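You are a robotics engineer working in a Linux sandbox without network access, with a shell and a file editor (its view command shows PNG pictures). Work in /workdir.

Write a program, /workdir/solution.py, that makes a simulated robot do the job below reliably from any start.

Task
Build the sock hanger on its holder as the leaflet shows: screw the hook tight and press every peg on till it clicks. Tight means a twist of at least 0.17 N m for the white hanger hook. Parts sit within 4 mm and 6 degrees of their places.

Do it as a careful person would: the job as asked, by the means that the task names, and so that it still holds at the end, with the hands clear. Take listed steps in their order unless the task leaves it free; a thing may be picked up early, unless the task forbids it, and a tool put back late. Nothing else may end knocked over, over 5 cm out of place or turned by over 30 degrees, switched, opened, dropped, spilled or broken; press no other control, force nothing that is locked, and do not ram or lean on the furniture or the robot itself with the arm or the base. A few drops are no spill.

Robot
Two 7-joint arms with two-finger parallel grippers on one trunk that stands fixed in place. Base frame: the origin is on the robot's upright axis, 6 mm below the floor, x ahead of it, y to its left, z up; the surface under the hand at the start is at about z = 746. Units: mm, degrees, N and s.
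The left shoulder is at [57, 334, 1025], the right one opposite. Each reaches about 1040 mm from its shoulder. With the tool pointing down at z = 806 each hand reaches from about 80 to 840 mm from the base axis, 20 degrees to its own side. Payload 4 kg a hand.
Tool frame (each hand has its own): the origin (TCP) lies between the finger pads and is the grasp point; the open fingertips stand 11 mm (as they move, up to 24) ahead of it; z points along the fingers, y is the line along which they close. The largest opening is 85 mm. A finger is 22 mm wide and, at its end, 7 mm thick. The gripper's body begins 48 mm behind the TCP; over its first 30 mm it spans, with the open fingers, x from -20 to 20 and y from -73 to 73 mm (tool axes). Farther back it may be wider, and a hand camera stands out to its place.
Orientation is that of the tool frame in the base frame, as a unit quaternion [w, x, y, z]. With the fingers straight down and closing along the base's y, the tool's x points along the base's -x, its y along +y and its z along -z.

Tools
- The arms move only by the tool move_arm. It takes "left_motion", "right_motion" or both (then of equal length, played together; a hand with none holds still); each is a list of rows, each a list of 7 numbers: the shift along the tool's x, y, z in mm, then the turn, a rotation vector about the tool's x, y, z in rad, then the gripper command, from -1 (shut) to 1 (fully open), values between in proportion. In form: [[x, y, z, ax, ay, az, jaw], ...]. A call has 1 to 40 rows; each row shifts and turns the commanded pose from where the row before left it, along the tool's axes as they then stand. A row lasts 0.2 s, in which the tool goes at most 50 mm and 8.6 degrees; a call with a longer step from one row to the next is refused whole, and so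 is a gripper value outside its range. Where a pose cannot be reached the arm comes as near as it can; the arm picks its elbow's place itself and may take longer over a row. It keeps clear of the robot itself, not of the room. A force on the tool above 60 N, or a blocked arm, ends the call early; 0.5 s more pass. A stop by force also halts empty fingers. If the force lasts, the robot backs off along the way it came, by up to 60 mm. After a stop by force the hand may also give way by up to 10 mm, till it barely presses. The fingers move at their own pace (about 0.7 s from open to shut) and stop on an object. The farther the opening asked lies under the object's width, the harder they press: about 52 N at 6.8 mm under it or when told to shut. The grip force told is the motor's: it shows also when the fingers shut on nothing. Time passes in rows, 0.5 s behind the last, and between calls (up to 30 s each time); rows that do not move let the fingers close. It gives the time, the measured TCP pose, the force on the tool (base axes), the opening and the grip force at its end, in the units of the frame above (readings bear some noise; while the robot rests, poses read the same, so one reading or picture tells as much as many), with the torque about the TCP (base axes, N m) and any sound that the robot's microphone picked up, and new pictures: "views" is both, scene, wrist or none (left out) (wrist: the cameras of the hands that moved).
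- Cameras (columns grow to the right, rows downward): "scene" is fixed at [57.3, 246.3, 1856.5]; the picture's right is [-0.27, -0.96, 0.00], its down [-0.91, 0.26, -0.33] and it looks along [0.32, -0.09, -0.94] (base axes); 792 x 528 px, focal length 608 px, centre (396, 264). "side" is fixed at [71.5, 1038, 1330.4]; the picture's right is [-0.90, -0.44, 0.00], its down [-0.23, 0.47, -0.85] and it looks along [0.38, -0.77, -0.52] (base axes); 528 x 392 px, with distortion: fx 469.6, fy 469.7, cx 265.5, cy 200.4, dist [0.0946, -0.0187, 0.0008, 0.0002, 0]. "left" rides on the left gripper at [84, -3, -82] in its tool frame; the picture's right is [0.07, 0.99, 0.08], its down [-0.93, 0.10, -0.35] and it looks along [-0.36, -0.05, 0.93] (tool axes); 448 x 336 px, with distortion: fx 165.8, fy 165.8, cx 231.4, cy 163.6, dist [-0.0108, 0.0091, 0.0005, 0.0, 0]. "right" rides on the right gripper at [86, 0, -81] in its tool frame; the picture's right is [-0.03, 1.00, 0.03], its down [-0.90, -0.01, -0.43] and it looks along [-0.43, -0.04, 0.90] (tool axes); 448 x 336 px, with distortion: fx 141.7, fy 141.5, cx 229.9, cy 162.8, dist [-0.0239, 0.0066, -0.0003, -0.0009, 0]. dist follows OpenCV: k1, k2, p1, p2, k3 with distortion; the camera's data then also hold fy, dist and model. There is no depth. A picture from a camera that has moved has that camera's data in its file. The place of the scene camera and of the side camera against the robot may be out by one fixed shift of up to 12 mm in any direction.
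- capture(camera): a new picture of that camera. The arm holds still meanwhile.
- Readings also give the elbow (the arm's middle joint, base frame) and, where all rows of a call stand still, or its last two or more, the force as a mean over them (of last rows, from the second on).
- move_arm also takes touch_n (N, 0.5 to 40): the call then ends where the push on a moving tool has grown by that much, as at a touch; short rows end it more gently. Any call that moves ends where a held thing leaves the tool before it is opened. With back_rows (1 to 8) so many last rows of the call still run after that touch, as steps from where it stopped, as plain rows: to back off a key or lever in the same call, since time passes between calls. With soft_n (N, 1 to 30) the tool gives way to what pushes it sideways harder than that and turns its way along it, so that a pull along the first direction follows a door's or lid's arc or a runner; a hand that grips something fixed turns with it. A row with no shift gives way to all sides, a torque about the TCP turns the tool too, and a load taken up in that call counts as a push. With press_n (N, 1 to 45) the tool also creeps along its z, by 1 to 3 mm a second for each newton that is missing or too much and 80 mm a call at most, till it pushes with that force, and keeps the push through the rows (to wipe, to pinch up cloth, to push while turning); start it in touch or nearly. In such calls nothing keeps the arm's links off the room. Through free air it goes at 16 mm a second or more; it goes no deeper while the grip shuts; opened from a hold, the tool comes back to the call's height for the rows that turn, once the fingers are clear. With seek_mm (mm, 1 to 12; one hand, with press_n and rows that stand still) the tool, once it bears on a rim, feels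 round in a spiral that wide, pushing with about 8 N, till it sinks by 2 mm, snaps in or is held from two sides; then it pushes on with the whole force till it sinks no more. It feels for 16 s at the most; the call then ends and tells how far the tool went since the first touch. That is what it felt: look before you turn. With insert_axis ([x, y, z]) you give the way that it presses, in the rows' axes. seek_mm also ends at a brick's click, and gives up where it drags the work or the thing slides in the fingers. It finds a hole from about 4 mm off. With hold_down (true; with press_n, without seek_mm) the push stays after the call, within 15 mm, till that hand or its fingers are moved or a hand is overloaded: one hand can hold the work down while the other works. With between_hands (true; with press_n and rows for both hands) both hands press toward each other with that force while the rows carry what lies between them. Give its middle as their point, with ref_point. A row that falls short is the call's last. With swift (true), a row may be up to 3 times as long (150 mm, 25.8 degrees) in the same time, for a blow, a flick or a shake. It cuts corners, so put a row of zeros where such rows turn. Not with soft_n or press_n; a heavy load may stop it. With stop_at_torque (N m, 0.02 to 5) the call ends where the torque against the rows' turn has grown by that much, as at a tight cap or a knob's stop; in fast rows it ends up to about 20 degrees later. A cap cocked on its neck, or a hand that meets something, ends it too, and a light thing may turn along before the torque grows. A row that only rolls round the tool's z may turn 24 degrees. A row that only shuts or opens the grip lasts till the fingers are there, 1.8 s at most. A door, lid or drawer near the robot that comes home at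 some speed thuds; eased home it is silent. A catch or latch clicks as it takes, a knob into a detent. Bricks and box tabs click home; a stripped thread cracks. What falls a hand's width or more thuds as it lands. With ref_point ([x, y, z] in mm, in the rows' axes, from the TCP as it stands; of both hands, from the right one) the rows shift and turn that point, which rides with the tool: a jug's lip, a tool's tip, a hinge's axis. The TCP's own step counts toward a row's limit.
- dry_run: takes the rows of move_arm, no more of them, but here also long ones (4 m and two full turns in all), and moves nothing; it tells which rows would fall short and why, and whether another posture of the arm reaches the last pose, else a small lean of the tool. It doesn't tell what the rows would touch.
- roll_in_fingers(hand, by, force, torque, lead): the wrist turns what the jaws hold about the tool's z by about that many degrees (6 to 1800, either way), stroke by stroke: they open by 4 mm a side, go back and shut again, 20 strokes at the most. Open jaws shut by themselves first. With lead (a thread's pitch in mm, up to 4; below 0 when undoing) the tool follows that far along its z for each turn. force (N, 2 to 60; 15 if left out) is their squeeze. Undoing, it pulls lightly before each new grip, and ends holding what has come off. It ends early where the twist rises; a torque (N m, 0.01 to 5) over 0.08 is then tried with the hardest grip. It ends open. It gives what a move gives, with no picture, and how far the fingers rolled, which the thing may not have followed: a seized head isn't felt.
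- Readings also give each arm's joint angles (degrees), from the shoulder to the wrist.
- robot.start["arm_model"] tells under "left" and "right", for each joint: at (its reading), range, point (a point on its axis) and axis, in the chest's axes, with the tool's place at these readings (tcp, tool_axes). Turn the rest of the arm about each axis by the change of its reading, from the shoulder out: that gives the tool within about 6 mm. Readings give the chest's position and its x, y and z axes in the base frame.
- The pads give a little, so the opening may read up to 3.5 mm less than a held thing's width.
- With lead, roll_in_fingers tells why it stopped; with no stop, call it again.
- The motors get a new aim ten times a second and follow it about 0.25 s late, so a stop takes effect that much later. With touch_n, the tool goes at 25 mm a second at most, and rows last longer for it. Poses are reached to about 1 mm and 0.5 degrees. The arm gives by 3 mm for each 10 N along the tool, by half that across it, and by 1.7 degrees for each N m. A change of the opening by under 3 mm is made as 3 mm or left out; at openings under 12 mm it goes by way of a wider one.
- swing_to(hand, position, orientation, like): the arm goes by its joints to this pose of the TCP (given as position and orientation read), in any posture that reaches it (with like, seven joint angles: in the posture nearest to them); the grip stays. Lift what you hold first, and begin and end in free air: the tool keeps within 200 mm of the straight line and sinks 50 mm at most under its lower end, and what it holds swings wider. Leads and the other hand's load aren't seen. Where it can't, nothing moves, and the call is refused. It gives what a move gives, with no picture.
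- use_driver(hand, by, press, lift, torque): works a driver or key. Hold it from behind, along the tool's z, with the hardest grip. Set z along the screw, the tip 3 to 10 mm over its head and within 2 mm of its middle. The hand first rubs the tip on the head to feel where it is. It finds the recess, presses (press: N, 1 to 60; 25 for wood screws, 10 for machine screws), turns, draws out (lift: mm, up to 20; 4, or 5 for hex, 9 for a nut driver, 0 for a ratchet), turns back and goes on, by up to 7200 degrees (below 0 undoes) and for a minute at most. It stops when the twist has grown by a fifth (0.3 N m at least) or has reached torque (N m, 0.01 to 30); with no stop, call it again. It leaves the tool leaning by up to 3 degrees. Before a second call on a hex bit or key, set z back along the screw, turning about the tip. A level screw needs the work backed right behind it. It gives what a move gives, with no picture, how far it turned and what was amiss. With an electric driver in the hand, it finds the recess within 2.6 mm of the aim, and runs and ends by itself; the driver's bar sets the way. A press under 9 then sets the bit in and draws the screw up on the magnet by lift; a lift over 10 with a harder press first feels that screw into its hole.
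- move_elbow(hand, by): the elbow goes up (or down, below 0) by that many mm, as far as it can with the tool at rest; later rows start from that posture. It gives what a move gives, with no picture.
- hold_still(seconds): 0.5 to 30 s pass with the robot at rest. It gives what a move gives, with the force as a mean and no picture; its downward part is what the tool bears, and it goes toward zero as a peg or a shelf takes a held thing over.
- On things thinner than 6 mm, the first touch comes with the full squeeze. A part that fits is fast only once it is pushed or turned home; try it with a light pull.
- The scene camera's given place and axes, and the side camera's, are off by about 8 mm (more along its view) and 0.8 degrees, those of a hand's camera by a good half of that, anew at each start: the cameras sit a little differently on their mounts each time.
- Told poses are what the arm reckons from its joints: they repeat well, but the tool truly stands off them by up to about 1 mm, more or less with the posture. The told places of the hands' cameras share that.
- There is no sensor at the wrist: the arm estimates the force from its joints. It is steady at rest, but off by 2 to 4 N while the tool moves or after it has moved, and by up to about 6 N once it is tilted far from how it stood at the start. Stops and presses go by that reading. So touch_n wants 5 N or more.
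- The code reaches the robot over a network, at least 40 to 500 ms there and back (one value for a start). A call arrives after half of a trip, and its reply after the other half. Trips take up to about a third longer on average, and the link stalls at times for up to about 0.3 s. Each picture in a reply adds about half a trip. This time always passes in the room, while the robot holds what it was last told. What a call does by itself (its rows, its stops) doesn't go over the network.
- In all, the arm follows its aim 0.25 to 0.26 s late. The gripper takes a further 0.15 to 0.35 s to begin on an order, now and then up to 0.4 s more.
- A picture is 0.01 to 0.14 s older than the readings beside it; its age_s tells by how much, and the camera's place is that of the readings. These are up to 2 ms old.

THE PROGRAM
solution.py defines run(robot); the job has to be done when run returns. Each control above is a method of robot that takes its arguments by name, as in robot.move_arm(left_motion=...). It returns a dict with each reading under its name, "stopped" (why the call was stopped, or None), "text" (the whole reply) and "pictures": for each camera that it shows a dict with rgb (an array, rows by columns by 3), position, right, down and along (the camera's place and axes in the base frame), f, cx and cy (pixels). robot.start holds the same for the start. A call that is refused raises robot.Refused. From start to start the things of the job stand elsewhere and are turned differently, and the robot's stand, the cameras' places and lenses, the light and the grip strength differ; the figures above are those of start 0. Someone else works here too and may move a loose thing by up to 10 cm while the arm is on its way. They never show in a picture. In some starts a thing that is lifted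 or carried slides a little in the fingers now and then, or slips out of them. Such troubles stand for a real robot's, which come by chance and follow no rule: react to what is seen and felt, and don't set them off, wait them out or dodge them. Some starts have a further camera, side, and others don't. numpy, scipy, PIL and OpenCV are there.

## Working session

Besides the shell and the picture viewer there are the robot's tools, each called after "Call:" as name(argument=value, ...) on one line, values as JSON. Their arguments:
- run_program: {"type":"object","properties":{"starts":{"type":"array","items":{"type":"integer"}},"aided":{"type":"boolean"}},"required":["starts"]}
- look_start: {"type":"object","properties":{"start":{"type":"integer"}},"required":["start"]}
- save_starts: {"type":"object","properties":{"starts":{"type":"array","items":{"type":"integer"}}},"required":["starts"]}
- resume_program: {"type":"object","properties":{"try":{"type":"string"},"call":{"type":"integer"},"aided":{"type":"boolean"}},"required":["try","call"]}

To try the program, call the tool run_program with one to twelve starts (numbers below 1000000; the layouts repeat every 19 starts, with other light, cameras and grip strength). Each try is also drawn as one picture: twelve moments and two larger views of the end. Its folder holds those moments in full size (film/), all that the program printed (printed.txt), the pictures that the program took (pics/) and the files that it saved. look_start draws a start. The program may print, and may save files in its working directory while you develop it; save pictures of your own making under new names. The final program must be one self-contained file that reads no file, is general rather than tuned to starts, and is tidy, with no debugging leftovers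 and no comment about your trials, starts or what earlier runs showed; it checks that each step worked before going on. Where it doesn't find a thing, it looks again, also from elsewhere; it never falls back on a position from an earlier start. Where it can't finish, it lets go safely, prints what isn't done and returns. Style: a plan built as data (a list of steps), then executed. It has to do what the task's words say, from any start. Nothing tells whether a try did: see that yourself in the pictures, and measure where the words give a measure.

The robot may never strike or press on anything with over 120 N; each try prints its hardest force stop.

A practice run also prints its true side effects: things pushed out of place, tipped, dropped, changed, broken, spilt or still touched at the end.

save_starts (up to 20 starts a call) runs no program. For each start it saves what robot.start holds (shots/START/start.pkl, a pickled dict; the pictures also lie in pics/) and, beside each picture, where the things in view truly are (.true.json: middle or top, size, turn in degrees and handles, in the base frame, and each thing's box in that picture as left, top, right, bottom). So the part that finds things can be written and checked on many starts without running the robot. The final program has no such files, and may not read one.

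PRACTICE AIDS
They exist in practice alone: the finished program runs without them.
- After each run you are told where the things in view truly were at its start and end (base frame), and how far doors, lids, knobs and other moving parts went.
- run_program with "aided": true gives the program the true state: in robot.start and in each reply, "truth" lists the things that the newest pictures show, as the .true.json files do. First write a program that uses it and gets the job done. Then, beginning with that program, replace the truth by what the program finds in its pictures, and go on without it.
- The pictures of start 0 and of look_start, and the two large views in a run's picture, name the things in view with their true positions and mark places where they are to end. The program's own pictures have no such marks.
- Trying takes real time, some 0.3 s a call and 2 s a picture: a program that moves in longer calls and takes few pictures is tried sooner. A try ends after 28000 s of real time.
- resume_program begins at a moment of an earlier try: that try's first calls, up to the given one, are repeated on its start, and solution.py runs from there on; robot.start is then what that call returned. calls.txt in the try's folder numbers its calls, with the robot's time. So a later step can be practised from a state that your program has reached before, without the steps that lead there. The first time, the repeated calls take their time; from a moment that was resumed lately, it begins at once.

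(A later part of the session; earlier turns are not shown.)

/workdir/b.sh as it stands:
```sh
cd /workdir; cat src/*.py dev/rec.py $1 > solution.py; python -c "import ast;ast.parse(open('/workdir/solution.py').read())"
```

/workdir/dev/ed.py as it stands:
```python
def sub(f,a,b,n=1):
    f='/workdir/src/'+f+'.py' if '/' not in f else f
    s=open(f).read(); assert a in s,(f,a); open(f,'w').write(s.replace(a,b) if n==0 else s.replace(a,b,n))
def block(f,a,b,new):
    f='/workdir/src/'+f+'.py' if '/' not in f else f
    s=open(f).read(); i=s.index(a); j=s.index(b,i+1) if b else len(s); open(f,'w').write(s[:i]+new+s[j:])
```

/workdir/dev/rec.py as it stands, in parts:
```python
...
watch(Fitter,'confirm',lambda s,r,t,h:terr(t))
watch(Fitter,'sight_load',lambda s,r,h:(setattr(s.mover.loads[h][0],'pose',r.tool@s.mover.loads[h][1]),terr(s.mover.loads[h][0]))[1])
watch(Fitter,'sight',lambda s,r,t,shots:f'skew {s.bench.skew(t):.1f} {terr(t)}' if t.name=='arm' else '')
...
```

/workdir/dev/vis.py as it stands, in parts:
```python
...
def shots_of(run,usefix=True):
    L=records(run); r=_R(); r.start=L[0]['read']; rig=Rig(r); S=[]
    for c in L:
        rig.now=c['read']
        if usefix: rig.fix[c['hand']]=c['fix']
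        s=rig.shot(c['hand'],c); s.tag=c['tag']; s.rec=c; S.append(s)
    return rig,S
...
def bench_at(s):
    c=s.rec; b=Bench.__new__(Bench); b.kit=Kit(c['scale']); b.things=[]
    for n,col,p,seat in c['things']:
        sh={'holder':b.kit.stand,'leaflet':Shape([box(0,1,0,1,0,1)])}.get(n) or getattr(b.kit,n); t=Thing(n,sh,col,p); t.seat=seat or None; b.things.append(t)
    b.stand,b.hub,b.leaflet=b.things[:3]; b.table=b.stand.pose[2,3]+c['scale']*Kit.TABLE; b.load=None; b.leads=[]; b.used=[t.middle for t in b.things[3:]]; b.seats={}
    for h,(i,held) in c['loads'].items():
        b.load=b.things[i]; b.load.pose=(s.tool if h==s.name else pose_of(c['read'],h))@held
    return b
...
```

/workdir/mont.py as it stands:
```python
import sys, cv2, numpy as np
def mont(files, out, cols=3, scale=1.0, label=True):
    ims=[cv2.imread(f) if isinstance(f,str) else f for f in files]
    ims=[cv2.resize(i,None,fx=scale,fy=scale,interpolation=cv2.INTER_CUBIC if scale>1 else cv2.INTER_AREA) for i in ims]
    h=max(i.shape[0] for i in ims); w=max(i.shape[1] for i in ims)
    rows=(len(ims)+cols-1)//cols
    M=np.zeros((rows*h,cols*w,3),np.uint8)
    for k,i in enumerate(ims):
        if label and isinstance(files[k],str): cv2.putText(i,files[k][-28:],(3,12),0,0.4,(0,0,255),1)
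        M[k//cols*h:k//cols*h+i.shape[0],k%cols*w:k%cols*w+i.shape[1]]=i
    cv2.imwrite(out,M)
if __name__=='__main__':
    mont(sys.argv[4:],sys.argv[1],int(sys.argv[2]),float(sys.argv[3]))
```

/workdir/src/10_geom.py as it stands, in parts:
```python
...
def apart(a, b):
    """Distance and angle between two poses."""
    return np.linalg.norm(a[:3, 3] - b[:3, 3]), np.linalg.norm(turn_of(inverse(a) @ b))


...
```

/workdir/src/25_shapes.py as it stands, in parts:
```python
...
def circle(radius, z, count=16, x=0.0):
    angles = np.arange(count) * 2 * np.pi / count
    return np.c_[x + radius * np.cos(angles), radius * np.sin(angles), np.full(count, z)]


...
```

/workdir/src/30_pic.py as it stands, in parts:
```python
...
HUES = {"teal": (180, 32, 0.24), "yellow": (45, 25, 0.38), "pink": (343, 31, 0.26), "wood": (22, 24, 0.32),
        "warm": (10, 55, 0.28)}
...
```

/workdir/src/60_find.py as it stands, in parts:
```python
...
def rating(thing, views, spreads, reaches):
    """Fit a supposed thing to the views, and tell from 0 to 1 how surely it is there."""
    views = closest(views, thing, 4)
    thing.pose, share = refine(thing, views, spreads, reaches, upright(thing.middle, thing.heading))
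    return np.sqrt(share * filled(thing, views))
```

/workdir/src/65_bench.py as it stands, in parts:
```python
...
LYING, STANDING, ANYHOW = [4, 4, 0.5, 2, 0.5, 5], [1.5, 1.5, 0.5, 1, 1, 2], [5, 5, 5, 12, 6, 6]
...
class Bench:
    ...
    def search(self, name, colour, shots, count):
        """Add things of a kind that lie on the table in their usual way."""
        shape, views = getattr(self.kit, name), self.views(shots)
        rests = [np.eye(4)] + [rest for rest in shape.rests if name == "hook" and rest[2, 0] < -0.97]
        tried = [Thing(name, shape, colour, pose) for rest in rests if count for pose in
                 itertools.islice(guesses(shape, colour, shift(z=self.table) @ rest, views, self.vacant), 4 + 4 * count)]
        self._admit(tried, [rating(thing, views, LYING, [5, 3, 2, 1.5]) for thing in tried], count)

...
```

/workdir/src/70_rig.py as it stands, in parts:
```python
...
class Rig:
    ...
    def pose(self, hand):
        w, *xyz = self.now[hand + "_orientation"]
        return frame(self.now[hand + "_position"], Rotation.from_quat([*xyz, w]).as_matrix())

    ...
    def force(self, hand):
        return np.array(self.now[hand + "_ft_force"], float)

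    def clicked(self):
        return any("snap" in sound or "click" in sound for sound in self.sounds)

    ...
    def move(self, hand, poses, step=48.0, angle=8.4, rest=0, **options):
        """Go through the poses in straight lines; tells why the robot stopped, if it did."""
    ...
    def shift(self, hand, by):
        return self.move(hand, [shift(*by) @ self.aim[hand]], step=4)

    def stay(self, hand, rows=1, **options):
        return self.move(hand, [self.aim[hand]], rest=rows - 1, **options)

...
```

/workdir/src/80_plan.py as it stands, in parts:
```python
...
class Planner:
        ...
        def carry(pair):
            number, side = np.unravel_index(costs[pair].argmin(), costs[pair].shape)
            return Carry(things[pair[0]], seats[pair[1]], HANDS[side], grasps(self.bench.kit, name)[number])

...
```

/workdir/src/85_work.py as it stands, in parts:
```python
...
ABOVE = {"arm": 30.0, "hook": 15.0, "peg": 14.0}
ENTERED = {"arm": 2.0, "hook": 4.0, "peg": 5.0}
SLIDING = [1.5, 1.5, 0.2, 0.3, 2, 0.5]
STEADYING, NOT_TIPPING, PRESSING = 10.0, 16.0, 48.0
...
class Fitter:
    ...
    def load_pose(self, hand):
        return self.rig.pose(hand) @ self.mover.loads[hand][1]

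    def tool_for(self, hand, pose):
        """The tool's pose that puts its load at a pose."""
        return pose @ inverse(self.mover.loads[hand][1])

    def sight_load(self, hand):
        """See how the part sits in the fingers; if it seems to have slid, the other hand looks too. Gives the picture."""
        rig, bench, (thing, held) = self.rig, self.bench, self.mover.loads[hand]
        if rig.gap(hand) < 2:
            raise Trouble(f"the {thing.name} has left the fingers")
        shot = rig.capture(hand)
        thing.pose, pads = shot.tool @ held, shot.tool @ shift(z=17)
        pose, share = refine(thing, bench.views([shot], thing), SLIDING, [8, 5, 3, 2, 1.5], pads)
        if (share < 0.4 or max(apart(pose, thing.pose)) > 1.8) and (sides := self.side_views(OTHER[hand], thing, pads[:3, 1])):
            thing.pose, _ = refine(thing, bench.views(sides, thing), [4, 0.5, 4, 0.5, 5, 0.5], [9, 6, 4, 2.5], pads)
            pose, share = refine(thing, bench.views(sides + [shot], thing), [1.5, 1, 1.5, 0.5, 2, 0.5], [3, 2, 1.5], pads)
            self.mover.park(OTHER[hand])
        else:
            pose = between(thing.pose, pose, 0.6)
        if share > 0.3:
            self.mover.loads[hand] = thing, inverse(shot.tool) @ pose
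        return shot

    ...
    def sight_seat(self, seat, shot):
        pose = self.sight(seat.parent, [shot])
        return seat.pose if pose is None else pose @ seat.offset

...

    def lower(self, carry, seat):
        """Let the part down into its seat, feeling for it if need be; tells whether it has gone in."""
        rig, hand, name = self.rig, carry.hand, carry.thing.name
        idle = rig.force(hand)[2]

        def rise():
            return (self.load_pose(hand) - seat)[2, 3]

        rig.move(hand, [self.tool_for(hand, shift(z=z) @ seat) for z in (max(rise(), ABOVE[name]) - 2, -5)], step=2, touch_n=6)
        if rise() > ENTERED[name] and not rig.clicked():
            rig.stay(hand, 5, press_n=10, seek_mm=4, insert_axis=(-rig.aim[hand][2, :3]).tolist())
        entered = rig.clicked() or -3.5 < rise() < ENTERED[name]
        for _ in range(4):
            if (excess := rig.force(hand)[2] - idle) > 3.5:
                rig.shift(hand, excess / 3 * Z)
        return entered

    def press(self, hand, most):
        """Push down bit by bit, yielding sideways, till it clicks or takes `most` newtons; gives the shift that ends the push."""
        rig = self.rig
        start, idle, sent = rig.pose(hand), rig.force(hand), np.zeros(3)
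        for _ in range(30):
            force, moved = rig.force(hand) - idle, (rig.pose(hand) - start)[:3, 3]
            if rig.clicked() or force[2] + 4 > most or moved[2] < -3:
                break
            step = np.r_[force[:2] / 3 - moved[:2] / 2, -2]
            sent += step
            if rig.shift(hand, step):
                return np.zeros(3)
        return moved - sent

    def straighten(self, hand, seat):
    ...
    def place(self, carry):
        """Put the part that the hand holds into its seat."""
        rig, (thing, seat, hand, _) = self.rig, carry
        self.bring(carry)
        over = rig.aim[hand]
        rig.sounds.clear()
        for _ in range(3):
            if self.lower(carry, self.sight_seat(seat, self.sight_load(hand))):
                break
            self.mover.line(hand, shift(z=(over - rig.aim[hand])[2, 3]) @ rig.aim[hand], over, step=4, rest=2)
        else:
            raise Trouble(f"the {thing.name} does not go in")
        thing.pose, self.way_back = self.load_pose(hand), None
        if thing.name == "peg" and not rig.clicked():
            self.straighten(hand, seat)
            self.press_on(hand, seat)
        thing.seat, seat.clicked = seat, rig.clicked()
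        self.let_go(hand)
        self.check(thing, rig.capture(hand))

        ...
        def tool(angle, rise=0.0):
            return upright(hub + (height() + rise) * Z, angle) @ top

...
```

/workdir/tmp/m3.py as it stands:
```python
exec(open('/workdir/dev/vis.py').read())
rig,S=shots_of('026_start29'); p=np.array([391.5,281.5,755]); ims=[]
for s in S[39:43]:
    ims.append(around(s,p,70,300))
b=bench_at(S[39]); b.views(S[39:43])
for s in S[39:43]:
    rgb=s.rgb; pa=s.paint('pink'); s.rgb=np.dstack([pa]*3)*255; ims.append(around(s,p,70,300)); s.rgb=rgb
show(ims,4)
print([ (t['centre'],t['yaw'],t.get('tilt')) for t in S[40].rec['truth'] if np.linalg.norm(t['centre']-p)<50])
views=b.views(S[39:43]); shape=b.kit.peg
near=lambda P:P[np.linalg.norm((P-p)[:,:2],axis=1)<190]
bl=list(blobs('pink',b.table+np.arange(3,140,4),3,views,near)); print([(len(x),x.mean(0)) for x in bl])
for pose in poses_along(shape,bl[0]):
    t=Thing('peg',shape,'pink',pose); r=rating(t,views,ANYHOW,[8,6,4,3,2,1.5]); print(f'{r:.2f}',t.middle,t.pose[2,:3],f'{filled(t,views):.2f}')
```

View /workdir/tmp/a.png

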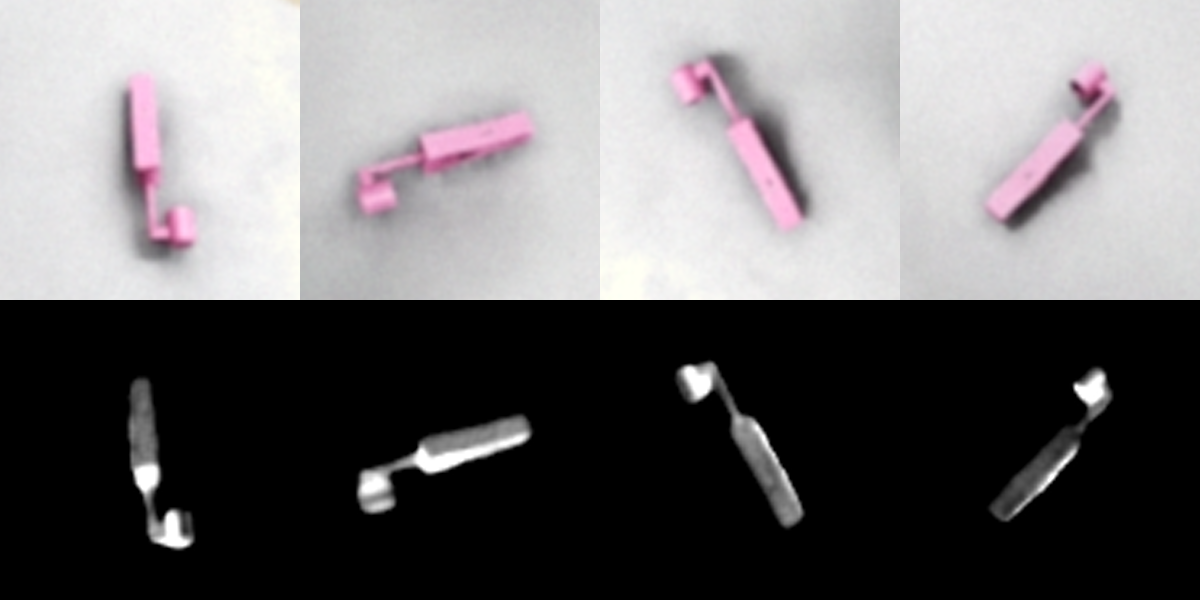

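```bash
cd /workdir && cat src/30_pic.py src/40_fit.py; cat tmp/k2.py
```

```text
# ---------------------------------------------------------------- pictures

HUES = {"teal": (180, 32, 0.24), "yellow": (45, 25, 0.38), "pink": (343, 31, 0.26), "wood": (22, 24, 0.32),
        "warm": (10, 55, 0.28)}


def ramp(value, low, high):
    return np.clip((value - low) / (high - low), 0, 1)


def sample(image, uv):
    """The image at pixel places of any array shape."""
    flat = np.asarray(uv, np.float32).reshape(-1, 2)
    grid = np.resize(flat, (len(flat) // 1024 + 1, 1024, 2))
    out = cv2.remap(image, grid[..., 0], grid[..., 1], cv2.INTER_LINEAR, borderMode=cv2.BORDER_REPLICATE)
    return out.reshape((-1,) + image.shape[2:])[:len(flat)].reshape(uv.shape[:-1] + image.shape[2:])


class Shot:
    """One picture with its camera; `fix` corrects the camera's told place."""

    def __init__(self, picture, name, fix):
        self.name, self.tool, self.robot, self.woods = name, None, [], []
        left, _, right = np.linalg.svd(np.c_[picture["right"], picture["down"], picture["along"]])
        self.told = frame(picture["position"], left @ right)
        self.pose = self.told @ fix
        self.focal = np.array([picture["f"], picture.get("fy", picture["f"])])
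        self.centre = np.array([picture["cx"], picture["cy"]]) - 0.5
        self.dist = np.array(picture.get("dist", np.zeros(5)), float)
        self.size = np.array(picture["rgb"].shape[1::-1])
        self.rgb = self._balanced(np.asarray(picture["rgb"], np.float32))
        self._paints = {}

    @staticmethod
    def _balanced(rgb):
        pixels = rgb[::3, ::3].reshape(-1, 3)
        pixels = pixels[(pixels.min(1) > 50) & (pixels.max(1) < 250)]
        tints = np.log(pixels) - np.log(pixels).mean(1, keepdims=True)
        cast = np.zeros(3, np.float32)
        for width in (0.22, 0.15, 0.1):
            greys = tints[np.linalg.norm(tints - cast, axis=1) < width]
            cast = np.median(greys, 0) if len(greys) > 100 else cast
        return rgb * np.exp(-cast)

    def paint(self, colour):
        """How well each pixel fits a colour, from 0 to 1."""
        if colour not in self._paints:
            self._paints[colour] = self._paint(colour).astype(np.float32)
        return self._paints[colour]

    def _paint(self, colour):
        rgb = cv2.GaussianBlur(self.rgb, (0, 0), 0.5)
        hue, sat, val = cv2.split(cv2.cvtColor(rgb, cv2.COLOR_RGB2HSV))
        if colour == "black":
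            return ramp(val, 75, 35)
        if colour == "white":
            return ramp(sat, 0.34, 0.2) * ramp(val, 40, 90)
        if colour == "plastic":
            warmth = (rgb @ [0.5, 0.5, -1]) / (val + 60)
            grey = self.paint("white") > 0.5
            table = grey & (cv2.blur(warmth, (5, 5)) < np.percentile(warmth[grey], 30) + 0.07)
            light, warm = (self._over_table(image, table) for image in (np.log(val + 20), warmth))
            return self.paint("white") * ramp(warm, 0.18, 0.13) * np.maximum(ramp(light, 0.06, 0.2), ramp(warm, 0.01, 0.03))
        middle, width, least = HUES[colour]
        fit = ramp(np.abs(wrap(hue - middle)), width + 4, width - 4) * ramp(sat, least - 0.1, least + 0.1) * ramp(sat * val, 8, 20)
        if colour in ("yellow", "pink"):
            fit *= self._over_wood((rgb[..., 1] - rgb[..., 2]) / (rgb[..., 0] + 40) - 0.2, 1 if colour == "yellow" else -1)
        return fit

    def _over_table(self, image, table):
        """By how much the image exceeds the table's pixels round each pixel."""
        nearest = ndimage.distance_transform_edt(~table[4::8, 4::8], return_distances=False, return_indices=True)
        ground = ndimage.median_filter(cv2.blur(image, (3, 3))[4::8, 4::8][tuple(nearest)], 15)
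        return image - cv2.resize(ground, tuple(self.size))

    def _over_wood(self, yellowness, way):
        """How clearly each pixel is more yellow (way 1) or less (way -1) than the wood that lies behind it."""
        level = np.full(yellowness.shape, -0.12 if way > 0 else 0.0)
        for solids in self.woods:
            patch = heights(self, solids) > 0
            wooden = patch & (self.paint("warm") > 0.5)
            if wooden.sum() > 50:
                level[ndimage.binary_dilation(patch, iterations=3)] = max(np.percentile(way * yellowness[wooden], 55), 0)
        return ramp(way * yellowness - level, 0.02, 0.09)

    def pixels(self, local):
        x, y = np.moveaxis(np.clip(local[..., :2] / np.maximum(local[..., 2:], 1.0), -3, 3), -1, 0)
        k1, k2, p1, p2, k3 = self.dist
        r2 = np.minimum(x * x + y * y, (((self.size / 2 + 40) / self.focal) ** 2).sum())
        bulge = 1 + r2 * (k1 + r2 * (k2 + r2 * k3))
        bent = np.stack([x * bulge + 2 * p1 * x * y + p2 * (r2 + 2 * x * x),
                         y * bulge + 2 * p2 * x * y + p1 * (r2 + 2 * y * y)], -1)
        return bent * self.focal + self.centre

    def local(self, points):
        return (points - self.pose[:3, 3]) @ self.pose[:3, :3]

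    def project(self, points):
        return self.pixels(self.local(points))

    def shows(self, uv, margin=2.0):
        return ((uv > margin) & (uv < self.size - 1 - margin)).all(-1)

    def rays(self, uv):
        uv = np.asarray(uv, float)
        local = np.concatenate([(uv - self.centre) / self.focal, np.ones(uv.shape[:-1] + (1,))], -1)
        for _ in range(8):
            local[..., :2] += (uv - self.pixels(local)) / self.focal
        return unit(local @ self.pose[:3, :3].T)

    def on_level(self, uv, height):
        rays, eye = self.rays(uv), self.pose[:3, 3]
        return eye + rays * (height - eye[2]) / np.minimum(rays[..., 2:], -1e-3)


# ---------------------------------------------------------------- fitting shapes to pictures

FINE = 3


def contour(shot, local, fine):
    return cv2.convexHull(np.round(((shot.pixels(local) + 0.5) * fine - 0.5) * 16).astype(np.int32))


def cover(shot, solids):
    """Mask of convex solids, FINE times finer than the picture."""
    mask = np.zeros(shot.size[::-1] * FINE, np.uint8)
    for local in map(shot.local, solids):
        if local[:, 2].min() > 5:
            cv2.fillConvexPoly(mask, contour(shot, local, FINE), 1, shift=4)
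    return mask


def heights(shot, solids):
    """A screen: for each pixel the top of the highest solid there, which may hide all that is lower; else zero."""
    image = np.zeros(shot.size[::-1], np.float32)
    for solid in sorted(solids, key=lambda points: points[:, 2].max()):
        local = shot.local(solid)
        if local[:, 2].mean() > 10:
            cv2.fillConvexPoly(image, contour(shot, local, 1), solid[:, 2].max(), shift=4)
    return image


def lookup(image, uv, fine=1):
    cells = np.clip(((uv + 0.5) * fine).astype(int), 0, np.array(image.shape[::-1]) - 1)
    return image[cells[..., 1], cells[..., 0]]


def trace(shot, loop, pitch=1.5):
    """Points evenly spaced in the picture along a closed loop, with their outward normals there."""
    loop = np.vstack([loop, loop[:1]])
    uv = shot.project(loop)
    way = np.r_[0, np.cumsum(np.linalg.norm(np.diff(uv, axis=0), axis=1) + 1e-9)]
    at = np.arange(pitch / 2, way[-1], pitch)
    edge = np.searchsorted(way, at) - 1
    step = loop[edge + 1] - loop[edge]
    points = loop[edge] + step * ((at - way[edge]) / np.diff(way)[edge])[:, None]
    along = unit(shot.project(points + 0.01 * step) - shot.project(points))
    sense = np.sign((uv[:-1, 0] * uv[1:, 1] - uv[1:, 0] * uv[:-1, 1]).sum())
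    return points, sense * along[:, ::-1] * [1, -1]


def outline(shot, solids):
    """Points and normals of the outline of a union of convex solids."""
    traces = [trace(shot, solid[cv2.convexHull(shot.project(solid).astype(np.float32), returnPoints=False)[:, 0]])
              for solid in solids]
    points, normals = (np.vstack(part) for part in zip(*traces))
    uv, own = shot.project(points), cover(shot, solids)
    keep = lookup(own, uv + normals, FINE) + lookup(own, uv + 2.5 * normals, FINE) == 0
    return points[keep], normals[keep]


def in_sight(shot, points, normals, screen):
    """Those outline points that nothing in the screen hides."""
    local = shot.local(points)
    uv = shot.pixels(local)
    keep = shot.shows(uv, 4) & (local[:, 2] > 20)
    for reach in (-2.5, 0, 2.5):
        keep &= lookup(screen, uv + reach * normals) < points[:, 2] + 1
    return points[keep], normals[keep]


class Edges:
    """Where the picture's edges of a colour lie along the normals of outline points."""

    STEP = 0.5

    def __init__(self, shot, points, normals, colour, reach):
        self.shot, self.asked = shot, len(points)
        offsets = np.arange(-reach - 2, reach + 2.01, self.STEP)
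        uv = shot.project(points)
        line = uv[:, None] + offsets[:, None] * normals[:, None]
        rgb, paint = sample(shot.rgb, line), sample(shot.paint(colour), line)
        change = np.roll(rgb, 1, 1) - np.roll(rgb, -1, 1)
        light = change.mean(2)
        tint = np.linalg.norm(change - light[..., None], axis=2)
        inside, outside = np.roll(paint, 3, 1), np.roll(paint, -3, 1)
        if colour == "white":
            slope, gate = np.hypot(light, tint), inside * np.where(light > 0, 1.0, 0.5)
        elif colour == "plastic":
            slope, gate = np.hypot(light, 2 * tint), ramp(inside - outside, -0.4, 0.6)
        elif colour == "black":
            slope, gate = np.maximum(-light, 0), ramp(np.roll(rgb.max(2), 3, 1), 140, 90)
        else:
            slope, gate = np.hypot(0.35 * light, tint), ramp(inside - outside, 0.1, 0.6)
        peak = (slope >= np.roll(slope, 1, 1)) & (slope > np.roll(slope, -1, 1)) & (np.abs(offsets) <= reach)
        score = peak * gate * np.sqrt(np.maximum(slope - 3, 0)) * (1 - 0.5 * (offsets / reach) ** 2)
        rows = np.flatnonzero(score.max(1, initial=0) > 0.6)
        best = score[rows].argmax(1)
        around = best[:, None] + np.arange(-2, 3)
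        weights = np.maximum(slope[rows[:, None], around] - 0.6 * slope[rows, best][:, None], 0)
        self.offsets = (weights * offsets[around]).sum(1) / weights.sum(1)
        self.points, self.normals = points[rows], normals[rows]
        self.found = uv[rows] + self.offsets[:, None] * self.normals

    def misfit(self, local):
        """Pixels by which the points, given in the camera's frame, stand outside the found edges."""
        return ((self.shot.pixels(local) - self.found) * self.normals).sum(1)


def solve(misfit, values, spreads, width):
    """A robust Gauss-Newton step; `spreads` say how far each value may stray from zero."""
    spreads, errors = np.asarray(spreads, float), misfit(values)
    slopes = np.stack([(misfit(values + step) - errors) * 1e3 for step in np.diag(spreads * 1e-3)], 1)
    strayed, move = values / spreads, np.zeros(len(values))
    for scale in (4, 2, 1, 1, 1):
        weighted = slopes.T / (1 + ((errors + slopes @ move) / (scale * width)) ** 2) ** 2
        move = -np.linalg.solve(weighted @ slopes + np.eye(len(values)), weighted @ errors + strayed)
    return values + move * spreads


def adjust(features, place, spreads, views, reaches, camera=lambda values, shot: shot.pose):
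    """Move a model till its outlines lie on the edges in the (shot, screen) views.

    `place(values)` is the model's pose, `camera(values, shot)` the camera's, and `features(shot, pose)` lists the
    outlines as (points, normals, colour); black ones belong to the hand. Each view may be off a little, and each
    colour may bleed a little. Gives the values and the share of the outlines that found an edge.
    """
    count = len(spreads)
    spreads = np.r_[spreads, [0.35] * 3 * len(views), [0.25] * 3]
    values = np.zeros(len(spreads))
    for reach in reaches:
        pose, found = place(values[:count]), []
        for view, (shot, screen) in enumerate(views):
            shot.pose = camera(values[:count], shot)
            for kind, (points, normals, colour) in enumerate(features(shot, pose)):
                edges = Edges(shot, *((points, normals) if colour == "black" else in_sight(shot, points, normals, screen)),
                              colour, reach)
                found.append((edges, view, kind, None if colour == "black" else apply(np.linalg.inv(pose), edges.points)))

        def misfit(trial):
            model, offsets, bleeds = place(trial[:count]), trial[count:-3].reshape(-1, 3), trial[-3:]
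            eyes = [inverse(camera(trial[:count], shot)) for shot, _ in views]
            return np.concatenate([
                edges.misfit(apply(eyes[view], edges.points if own is None else apply(model, own) + offsets[view])) + bleeds[kind]
                for edges, view, kind, own in found])

        values = solve(misfit, values, spreads, max(0.4, reach / 4))
    return values[:count], (np.abs(misfit(values)) < 0.9).sum() / max(sum(edges.asked for edges, *_ in found), 8)


exec(open('dev/vis.py').read())
from lay import truth
_rating=rating; Q={}
def rating(t,*a): Q[t]=_rating(t,*a); return Q[t]
runs=(RUNS+[r.split('/')[1] for r in sorted(glob.glob('runs/01[5-6]*'))]) if len(sys.argv)<3 else sys.argv[2:]
for run in runs[int(sys.argv[1])::2]:
    if run in RUNS: rig,S,hub,sc=calibrated(run); H=[s for s in S if s.name in HANDS and s.tag!='start']
    else:
        rig,S=shots_of(run); H=[s for s in S if s.tag=='look' and 'things' not in s.rec]; c=[s.rec for s in S if 'things' in s.rec][0]; hub,sc=c['things'][0][2],c['scale']
        for s in H: s.pose=s.told@rig.fix[s.name]
    b=Bench(hub,sc,H); t=time.time(); Q.clear(); b.take_stock(H); h=b.named('hook')
    print(run,f'{time.time()-t:.0f}s',b.missing(),{n:np.round(sorted(Q[t] for t in b.named(n))[:2],2).tolist() for n in('rack','arm','peg','hook')},h and strength_at('plastic',apply(h[0].pose,h[0].shape.core),b.views(H,h[0])).mean().round(2),'false',round(max([q for t,q in Q.items() if t.name=='hook' and not any(map(t.overlaps,h))]+[0]),2))
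```

```bash
cd /workdir && cat > tmp/m4.py <<'E'
exec(open('/workdir/dev/vis.py').read())
for run in sys.argv[1:]:
    rig,S=shots_of(run); D=[]
    for s in S:
        if s.tag not in('hover','sight_load') or 'things' not in s.rec: continue
        b=bench_at(s); t=b.load if s.tag=='sight_load' else min(b.things[3:],key=lambda t:np.linalg.norm(t.pose[:3,3]-(s.tool[:3,3]-55*Z)))
        if t is None or t.colour!='pink': continue
        p0=t.pose; out=[]
        for least in (0.26,0.18):
            HUES['pink']=(343,31,least); s._paints={}; t.pose=p0
            r=rating(t,b.views([s],t),LYING,[6,4,2.5,1.5]); out.append((r,t.pose))
        D.append([out[0][0],out[1][0],*apart(out[0][1],out[1][1]),apart(p0,out[0][1])[0],apart(p0,out[1][1])[0],apart(p0,out[0][1])[1],apart(p0,out[1][1])[1]])
    D=np.array(D); print(run,len(D),D.mean(0),D[:,:2].min(0),D[:,2:4].max(0))
E
OMP_NUM_THREADS=1 python tmp/m4.py 024_start23 024_start25 024_start26 021_start22 & OMP_NUM_THREADS=1 python tmp/m4.py 024_start29 024_start36 021_start28 021_start20; wait
sed -i 's/"pink": (343, 31, 0.26)/"pink": (343, 31, 0.18)/' src/30_pic.py; OMP_NUM_THREADS=1 python tmp/m3.py | sort -r | head -4
```

```text
024_start29 12 [0.88 0.88 0.03 0.12 0.76 0.77 0.7  0.71] [0.71 0.74] [0.07 0.34]
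024_start36 14 [0.88 0.88 0.05 0.11 0.82 0.83 0.69 0.75] [0.66 0.67] [0.18 0.62]
021_start28 15 [0.87 0.88 0.02 0.09 0.58 0.58 0.97 0.99] [0.72 0.72] [0.05 0.26]
021_start20 3 [0.95 0.94 0.   0.01 1.02 1.02 1.71 1.7 ] [0.91 0.91] [0.01 0.04]
024_start23 15 [0.87 0.88 0.03 0.07 1.34 1.33 1.19 1.18] [0.75 0.77] [0.26 0.25]
024_start25 12 [0.92 0.93 0.02 0.06 0.57 0.57 1.18 1.18] [0.78 0.86] [0.14 0.39]
024_start26 14 [0.8  0.81 0.03 0.08 0.86 0.85 1.04 1.04] [0. 0.] [0.21 0.34]
021_start22 14 [0.85 0.86 0.04 0.11 0.92 0.92 0.72 0.76] [0.67 0.68] [0.24 0.42]
[([391.0, 287.0, 754.0], 40.0, 85)]
[(618, array([396.93, 286.45, 756.84])), (52, array([418.22,  99.74, 841.39])), (16, array([409.82, 117.35, 856.76])), (5, array([411.65, 297.27, 784.81]))]
0.82 [390.78 287.45 753.98] [-0.99 -0.04  0.09] 0.83
0.81 [390.65 287.54 754.35] [-1.    0.02  0.08] 0.82
```

```bash
cd /workdir; awk '/STEP press on inner peg 3 0/,/STEP press on inner peg 4 0/' runs/024_start23/out.txt | cut -c1-190 | head -75
```

```text
STEP press on inner peg 3 0 cpu 60 call 389
 > choose left at [381.6, -87.4, 784.9] to [348.2, 211.9, 860.1] arm tilt 0 w 20
  1040 move l [516 213 914] err [-0.4, 0.0, -0.2] 0.0 F[0.2, 1.7, -1.5] Tz -0.14 gap 37.2 
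  1042 move l [516 213 984] err [-0.3, 0.2, 0.3] 0.1 F[-0.2, -0.4, -0.2] Tz -0.11 gap 37.2 
  1042-1047 swing l [383 -87 884] by 86 dq 1 err 0.7 gap 37.2 [52, 38, 0, 84, 0, 58, 30] 
  pic 61 hover
 > confirm true[1.2, -0.1, 0.1] 1 t0 [0.3, -0.7, -0.0, -0.1, -0.0, -1.6] q0.79
  1051 move l [384 -86 839] err [0.3, 0.0, 0.7] 0.0 F[-0.3, 1.2, 2.0] Tz -0.06 gap 37.2 touch_n=9 
  1052 move l [384 -86 840] err [0.0, -0.1, 0.1] 0.0 F[-0.3, 1.2, 2.1] Tz -0.06 gap 20.5 
  1054 move l [384 -86 864] err [-0.2, 0.4, 0.1] 0.0 F[-0.3, 0.9, -1.2] Tz 0.03 gap 20.5 
  1056 move l [384 -86 939] err [-0.5, -0.3, 0.2] 0.0 F[0.8, 1.8, -0.4] Tz 0.03 gap 20.5 
  1057 move l [384 -86 974] err [-0.1, 0.5, 0.5] 0.0 F[-0.3, 1.9, 0.9] Tz 0.05 gap 20.5 
  1057-1067 swing l [ 350  214 1145] by 178 dq 4 err 0.3 gap 20.5 [106, 17, 111, 90, -16, 96, -147] 
  1068 move l [350 215 970] err [-1.0, 0.4, 0.0] 0.4 F[-0.1, 0.6, 0.9] Tz 0.01 gap 20.5 
  1071 move l [352 219 894] err [-0.5, 0.7, -0.5] 0.3 F[0.2, 0.4, 1.7] Tz 0.02 gap 20.5 
  1072 move l [350 215 884] err [0.2, -0.8, -0.2] 0.3 F[0.3, 2.3, 1.5] Tz -0.1 gap 20.5 
  pic 62 sight_load
 > sight_load true[1.0, -0.2, -0.3] 0 t0 [0.5, -0.2, 0.0, -0.1, 0.7, -0.0] q0.72
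 > sight skew -0.9 true[0.9, 0.7, -1.2] -0 t0 [0.3, -1.4, -0.3] q0.93
  1075 move l [351 214 865] err [0.0, -0.4, 11.8] 0.5 F[0.0, 0.7, -0.4] Tz -0.1 gap 20.5 touch_n=6 stopped in row 8 (left hand): the force on t
  1089 move l [351 214 877] err [2.7, 6.2, -11.1] 0.3 F[-1.1, 1.5, 6.8] Tz 0.13 gap 20.5 press_n=10 seek_mm=4 stopped in row 5 (left hand): it sank and be
  1090 move l [354 220 868] err [-0.1, 0.3, -1.1] 0.2 F[-0.6, 1.4, 4.0] Tz 0.03 gap 20.5 
 > lower False [0.6, -6.5, -3.6, 0.3, 0.2, -0.0]
  1092 move l [350 215 884] err [2.1, 3.2, -0.2] 0.8 F[4.3, 7.3, 1.7] Tz -0.18 gap 20.5 
  1094 move l [350 215 884] err [2.2, 2.7, 0.3] 1.0 F[7.9, 12.9, 0.0] Tz -0.22 gap 20.5 
  1095 move l [350 215 884] err [2.2, 2.1, 0.8] 0.8 F[10.6, 17.0, 0.9] Tz -0.22 gap 20.5 
  pic 63 sight_load
 > sight_load true[1.3, -0.2, -0.1] -0 t2 [0.4, 0.4, 0.0, -0.1, 0.3, 0.0] q0.66
 > sight skew -4.1 true[0.9, 0.9, -2.2] -1 t3 [-0.4, -1.4, -3.7] q1.00
  1097 move l [354 219 865] err [-0.9, -1.1, 17.7] 0.6 F[1.1, 2.8, 0.6] Tz 0.14 gap 20.5 touch_n=6 stopped in row 5 (left hand): the force on t
  1105 move l [353 218 883] err [0.1, 2.9, -18.9] 1.2 F[0.9, 1.7, 5.6] Tz -0.14 gap 20.5 press_n=10 seek_mm=4 stopped in row 5 (left hand): it sank and be
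  1106 move l [353 220 866] err [-0.2, 0.1, -1.2] 0.1 F[1.3, 1.1, 3.3] Tz -0.13 gap 20.5 
 > lower False [1.8, -0.8, -5.7, 1.5, 0.3, 0.4]
  1109 move l [350 215 884] err [2.3, 2.7, -0.0] 0.9 F[3.1, 7.2, 0.6] Tz -0.03 gap 20.5 
  1110 move l [350 215 884] err [2.4, 2.7, 0.1] 0.5 F[5.4, 12.0, 1.7] Tz -0.12 gap 20.5 
  1112 move l [350 215 884] err [1.9, 2.4, 0.4] 1.1 F[9.9, 16.8, 1.3] Tz -0.15 gap 20.5 
  pic 64 sight_load
 > sight_load true[1.1, -0.4, 0.2] -1 t2 [0.2, 0.1, -0.0, -0.1, 0.3, 0.0] q0.73
 > sight skew -4.0 true[0.7, 0.6, -3.2] -1 t4 [-0.8, -1.4, -0.5] q0.98
  1114 move l [354 219 865] err [-0.6, -1.4, 16.3] 0.6 F[0.1, 2.3, 0.7] Tz -0.1 gap 20.5 touch_n=6 stopped in row 6 (left hand): the force on t
  1121 move l [353 217 882] err [0.0, 3.2, -17.2] 0.8 F[0.7, 1.9, 7.0] Tz -0.09 gap 20.5 press_n=10 seek_mm=4 stopped in row 5 (left hand): it sank and be
  1122 move l [353 220 866] err [0.2, 0.0, -1.2] 0.1 F[1.1, 1.5, 3.9] Tz -0.16 gap 20.5 
 > lower False [1.4, -1.1, -5.1, 1.1, -0.6, -0.1]
  1125 move l [350 215 884] err [2.1, 2.4, -0.0] 1.1 F[3.7, 8.1, 0.9] Tz -0.17 gap 20.5 
  1126 move l [350 215 884] err [2.4, 2.4, 0.1] 0.5 F[5.9, 12.4, 2.0] Tz -0.24 gap 20.5 
  1128 move l [350 215 884] err [2.1, 2.2, 0.3] 0.8 F[9.5, 17.5, 1.0] Tz -0.45 gap 20.5 
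Could not press on inner peg 3 yet: the peg does not go in
  1130 move l [352 217 984] err [-5.0, -4.7, -0.7] 2.1 F[-1.1, 0.5, -0.2] Tz -0.08 gap 20.9 
  1132 move l [ 347  212 1124] err [0.4, 1.6, -0.2] 0.0 F[0.6, 1.3, 0.0] Tz 0.16 gap 20.9 
  1132-1142 swing l [ 384  -86 1045] by 176 dq 0 err 0.6 gap 20.9 [52, 31, 0, 65, 1, 84, 31] 
  1143 move l [384 -86 940] err [0.7, 0.8, -0.0] 0.2 F[-0.3, 1.9, -0.4] Tz -0.05 gap 20.9 
  1154 move l [384 -86 835] err [0.9, 1.1, 23.9] 0.2 F[0.6, 0.8, 1.9] Tz 0.0 gap 20.9 touch_n=6 stopped in row 5 (left hand): the force on t
  1160 move l [385 -85 859] err [-0.9, -2.8, -18.5] 0.3 F[-0.2, 2.1, 1.4] Tz 0.02 gap 20.5 press_n=10 seek_mm=4 stopped in row 5 (left hand): it sank and be
 > lower True [1.7, -0.2, 0.4, -0.3, 0.4, -0.2]
  1161 move l [384 -88 840] err [0.0, 0.0, 0.0] 0.0 F[-0.2, 2.0, 1.1] Tz 0.01 gap 36.1 
  1163 move l [384 -88 885] err [-0.2, 0.4, 0.3] 0.0 F[-0.5, 1.1, -0.9] Tz -0.17 gap 36.1 
  1166 move l [384 -88 930] err [-0.5, 0.1, 0.1] 0.1 F[0.4, 1.0, -1.3] Tz 0.0 gap 36.1 
STEP press on inner peg 3 1 cpu 63 call 433
  1167 move r [ 400 -400 1146] err [0.1, 0.0, -0.1] 0.1 F[1.6, 0.2, -2.9] Tz -0.16 gap 85.0 
  1167-1170 swing l [ 563  285 1040] by 47 dq 0 err 0.9 gap 36.1 [5, 28, -1, 71, 1, 82, 36] 
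  1170-1173 swing l [ 400  634 1146] by 46 dq 1 err 0.9 gap 36.1 [-42, 20, 0, 64, 0, 96, 42] 
  1173-1182 swing r [333  14 895] by 156 dq 0 err 0.5 gap 85.0 [70, 44, 0, 82, 27, 82, -144] 
  pic 65 look
  1182-1186 swing r [290 -92 913] by 52 dq 2 err 0.8 gap 85.0 [33, 13, -42, 134, 56, 43, -107] 
  pic 66 look
  1186-1193 swing r [ 255 -219  878] by 121 dq 2 err 0.4 gap 85.0 [12, 16, -20, 128, 5, 50, 14] 
  1193-1200 swing r [ 383 -202  930] by 122 dq 2 err 0.1 gap 85.0 [-11, 20, 0, 122, -45, 58, 135] 
  1202 move r [ 383 -202  895] err [-0.4, -0.8, -0.5] 0.4 F[0.6, 2.3, -2.2] Tz -0.03 gap 85.0 
  pic 67 look
  1202-1206 swing r [ 492 -116  895] by 68 dq 4 err 0.4 gap 85.0 [15, 56, 0, 56, -17, 102, 153] 
  pic 68 look
 > search_round [381.7, -88.2, 785.3] [] peg true[0.1, 0.4, 0.2] -2 t0 False
 > choose right at [617.4, -171.8, 784.8] to [351.6, 216.0, 860.1] arm tilt 12 w 20
  1211 move r [ 492 -116  895] err [-0.1, -0.1, 0.0] 0.0 F[-1.9, 1.2, -0.4] Tz -0.06 gap 36.9 
  1211-1226 swing r [ 620 -169  918] by 272 dq 3 err 0.7 gap 36.9 [21, 48, 0, 58, 10, 80, -121] 
```

```bash
cd /workdir && cat > sk.py <<'E'
import sys,glob,re
for f in sorted(sum([glob.glob(f'/workdir/runs/{g}/out.txt') for g in sys.argv[1:]],[])):
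    L=open(f).read().split('\n'); st=''
    for i,l in enumerate(L):
        if l.startswith('STEP'): st=l[5:].split(' cpu')[0]
        if ' > choose' in l: ch=l.split()[2][0]+' '+l[l.index('tilt'):]
        if ' > sight_load' in l: sl=l[14:]
        if ' > sight ' in l: si=l[9:]
        if 'seek_mm' in l:
            lo=next(x for x in L[i:] if '> lower' in x)
            print(f.split('/')[-2][:3]+'_'+f.split('start')[1][:-8],st[-12:],ch,'touch',re.search(r'err \[.*?, .*?, (.*?)\]',L[i-1])[1],lo[9:].replace(' ','')[:24],'|',sl.replace(' ','')[:20],'|',si.replace(' ','')[:26],l.split('): ')[-1][:22])
E
python sk.py '02[1-7]*'; cat runs/02[147]*/out.txt | grep -c '> lower'
```

```text
021_20 fit arm 4 0 l tilt 12 w 8 touch 25.5 True[3.3,-0.3,-1.5,-0.0, | true[-1.4,0.1,-0.2]0 | [-0.1,-0.3,-0.7]q0.98 it sank and be
172Traceback (most recent call last):
  File "/workdir/sk.py", line 6, in <module>
    if ' > choose' in l: ch=l.split()[2][0]+' '+l[l.index('tilt'):]
                                                  ~~~~~~~^^^^^^^^
ValueError: substring not found
```

```bash
cd /workdir && sed -i "s/l.index('tilt')/l.find('tilt')/" sk.py; python sk.py '02[1-7]*'
```

```text
021_20 fit arm 4 0 l tilt 12 w 8 touch 25.5 True[3.3,-0.3,-1.5,-0.0, | true[-1.4,0.1,-0.2]0 | [-0.1,-0.3,-0.7]q0.98 it sank and be
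021_22 nner peg 6 0 l tilt 0 w 19 touch 10.8 True[-0.3,0.2,-0.7,0.2,- | true[0.3,-0.1,1.4]-0 | skew-0.1true[0.5,0.1,-0.2] it sank and be heard: 
021_22 uter peg 1 0 l tilt 12 w 19 touch 11.3 True[-0.2,0.6,0.1,0.1,-0 | true[-44.1,0.6,-12.9 | skew0.2true[0.1,-0.5,-0.2] it sank and be heard: 
021_22 uter peg 3 0 l tilt 0 w 19 touch 11.6 True[-0.6,-0.0,0.2,-0.2, | true[-0.0,0.1,-0.3]- | skew0.1true[-0.4,0.7,-0.2] it sank and be heard: 
021_22 uter peg 4 0 l tilt 12 w 19 touch 11.4 True[0.6,3.0,-0.1,0.3,0. | true[-43.4,1.1,-12.9 | skew0.4true[0.3,-0.1,-0.2] it sank and be heard: 
021_28 uter peg 3 0 r tilt 0 w 20 touch 11.5 True[0.3,1.1,0.3,-0.1,0. | true[-44.6,-0.3,-14. | skew-0.2true[0.2,0.6,-1.0] it sank and b
021_28 uter peg 5 0 r tilt 0 w 20 touch 11.0 True[-2.1,-3.0,0.7,0.1,- | true[-48.5,-2.2,-13. | skew-0.8true[-0.8,0.1,-1.0 it sank and b
024_23 fit arm 2 0 l tilt 0 w 8 touch 26.4 True[0.4,0.5,-0.0,0.0,0. | true[0.0,-0.7,-0.7]- | [-0.2,-0.6,-0.1]q0.97   232 move l [382 132 
024_23 nner peg 3 0 l tilt 0 w 20 touch 11.8 False[0.6,-6.5,-3.6,0.3, | true[1.0,-0.2,-0.3]0 | skew-0.9true[0.9,0.7,-1.2] it sank and be
024_23 nner peg 3 0 l tilt 0 w 20 touch 17.7 False[1.8,-0.8,-5.7,1.5, | true[1.3,-0.2,-0.1]- | skew-4.1true[0.9,0.9,-2.2] it sank and be
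024_23 nner peg 3 0 l tilt 0 w 20 touch 16.3 False[1.4,-1.1,-5.1,1.1, | true[1.1,-0.4,0.2]-1 | skew-4.0true[0.7,0.6,-3.2] it sank and be
024_23 nner peg 3 0 l tilt 0 w 20 touch 23.9 True[1.7,-0.2,0.4,-0.3,0 | true[1.1,-0.4,0.2]-1 | skew-4.0true[0.7,0.6,-3.2] it sank and be
024_23 nner peg 4 0 r tilt 0 w 20 touch 11.1 True[4.7,1.4,-1.6,0.7,0. | true[-2.4,-0.9,2.1]1 | skew-1.4true[0.9,-0.3,-1.2 it sank and b
024_23 nner peg 5 0 r tilt 0 w 20 touch 11.6 True[1.7,0.9,1.0,0.9,1.0 | true[1.5,0.2,0.3]0t1 | skew-0.9true[1.4,1.0,-1.2] it sank and b
024_23 uter peg 2 0 r tilt 0 w 20 touch 11.5 True[-0.7,-2.9,0.8,0.1,- | true[-0.2,0.8,0.2]-2 | skew-0.3true[-0.8,1.2,-1.2   1630 move r [309  93
024_23 uter peg 5 0 r tilt 0 w 20 touch 12.5 True[0.4,-0.1,0.5,0.5,-0 | true[-45.7,-0.2,-14. | skew0.5true[0.2,-0.1,-1.2] it sank and b
024_25 fit arm 3 0 l tilt 0 w 8 touch 24.9 True[1.1,-0.2,-0.6,1.3,0 | true[-0.9,0.5,-0.0]- | [-0.1,-0.4,-1.0]q1.00 it sank and be
024_25 fit arm 4 0 l tilt 24 w 8 touch 25.6 True[0.4,1.2,0.2,-0.5,0. | true[-0.3,-0.7,0.1]- | [0.1,0.1,-0.3]q0.99   292 move l [435  79 
024_25 nner peg 4 0 r tilt 0 w 20 touch 11.3 True[0.5,-0.4,-0.8,0.0,- | true[-0.2,-0.9,0.8]0 | skew-1.1true[0.8,-0.2,-0.4 it sank and b heard: s
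024_25 uter peg 1 0 r tilt 0 w 20 touch 10.3 True[-0.3,0.0,-1.2,-0.1, | true[0.3,-0.1,0.8]1t | skew-0.0true[0.7,-0.6,-0.4 it sank and b heard: s
024_29 fit arm 4 0 l tilt 12 w 8 touch 26.3 True[1.2,0.6,-0.9,0.0,-0 | true[-1.9,-0.1,0.2]0 | [0.2,-0.4,-1.2]q0.98 it sank and be
024_29 nner peg 1 0 r tilt 0 w 20 touch 11.6 True[-0.1,-0.2,-0.5,0.0, | true[0.0,-0.5,-0.1]0 | skew-0.1true[0.6,-0.1,-1.4 it sank and b heard: s
024_29 nner peg 4 0 r tilt 0 w 20 touch 10.6 True[0.5,0.7,-0.6,-0.1,- | true[0.8,-0.3,0.5]-0 | skew-1.6true[0.2,-0.6,-1.4 it sank and b heard: s
024_36 nner peg 3 3 l tilt 0 w 12 touch 79.6 False[5.8,-0.1,-0.1,0.0, | true[0.5,-0.9,0.8]1t | skew0.9true[0.6,-0.5,-0.8]   2330 move l [625 202
024_36 nner peg 4 0 r tilt 12 w 20 touch 11.9 True[-0.4,1.4,1.0,0.1,-0 | true[0.6,1.1,0.7]1t0 | skew0.3true[1.2,1.1,-0.8]- it sank and b
024_36 nner peg 6 0 r tilt 0 w 20 touch 12.6 True[-0.0,-0.2,0.9,0.6,- | true[-1.7,-0.3,0.2]1 | skew0.7true[-1.0,-0.2,-0.8 it sank and b
024_36 uter peg 2 0 r tilt 0 w 20 touch 11.6 True[-0.2,0.3,-0.2,-0.1, | true[1.0,-0.9,0.3]0t | skew1.6true[0.0,-0.5,-0.8] it sank and b heard: s
027_26 uter peg 4 0 r tilt 0 w 19 touch 11.3 True[2.3,-3.2,0.6,0.0,0. | true[-43.9,-1.4,-14. | skew0.2true[-0.4,-0.0,-0.5   1209 move r [295 -33
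027_26 uter peg 6 0 r tilt 12 w 19 touch 10.9 True[2.2,0.2,0.5,0.5,0.8 | true[-0.4,0.7,-0.6]2 | skew-0.6true[-0.7,0.5,-0.5   1292 move r [526 -42
```

```bash
cd /workdir && python - <<'E'
import sys; sys.path.insert(0,'dev')
from ed import *
block('85_work','    def lower(self','    def press(self','''    def lower(self, carry, seat):
        """Let the part down into its seat, feeling for it if need be; tells whether it has gone in.

        A pin is felt for by taps round it, since rubbing on it would drag the arm off its post.
        """
        rig, hand, name = self.rig, carry.hand, carry.thing.name
        idle, on_pin = rig.force(hand)[2], carry.seat.parent.name == "arm"

        def rise():
            return (self.load_pose(hand) - seat)[2, 3]

        def is_short():
            return rise() > ENTERED[name] and not rig.clicked()

        def descend(aim, top):
            rig.move(hand, [self.tool_for(hand, shift(z=z) @ aim) for z in (top, -5)], step=2, touch_n=6)

        descend(seat, max(rise(), ABOVE[name]) - 2)
        for tap in TAPS:
            if on_pin and is_short():
                rig.shift(hand, 5 * Z)
                descend(seat @ shift(*tap), rise())
        if is_short() and not on_pin:
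            rig.stay(hand, 5, press_n=10, seek_mm=4, insert_axis=(-rig.aim[hand][2, :3]).tolist())
        entered = rig.clicked() or -3.5 < rise() < ENTERED[name]
        for _ in range(4):
            if (excess := rig.force(hand)[2] - idle) > 3.5:
                rig.shift(hand, excess / 3 * Z)
        return entered

''')
sub('85_work','SLIDING = ','TAPS = circle(1.7, 0, 6)[[0, 3, 1, 4, 2, 5]]\nSLIDING = ')
sub('85_work','def sight_load(self, hand):','def sight_load(self, hand, doubt=False):')
sub('85_work','''        if (share < 0.4 or max(apart(pose, thing.pose)) > 1.8) and (sides''','''        doubt = doubt or share < 0.4 or max(apart(pose, thing.pose)) > 1.8
        if doubt and (sides''')
sub('85_work','''        for _ in range(3):
            if self.lower(carry, self.sight_seat(seat, self.sight_load(hand))):''','''        for doubt in (False, True, False):
            if self.lower(carry, self.sight_seat(seat, self.sight_load(hand, doubt))):''')
sub('dev/rec.py',"lambda s,r,h:(setattr","lambda s,r,h,*a:(setattr")
E
grep -n "def circle" -A5 src/*.py; sh b.sh
```

```text
src/25_shapes.py:7:def circle(radius, z, count=16, x=0.0):
src/25_shapes.py-8-    angles = np.arange(count) * 2 * np.pi / count
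src/25_shapes.py-9-    return np.c_[x + radius * np.cos(angles), radius * np.sin(angles), np.full(count, z)]
src/25_shapes.py-10-
src/25_shapes.py-11-
src/25_shapes.py-12-def drum(radius, z0, z1, count=16, x=0.0):
```

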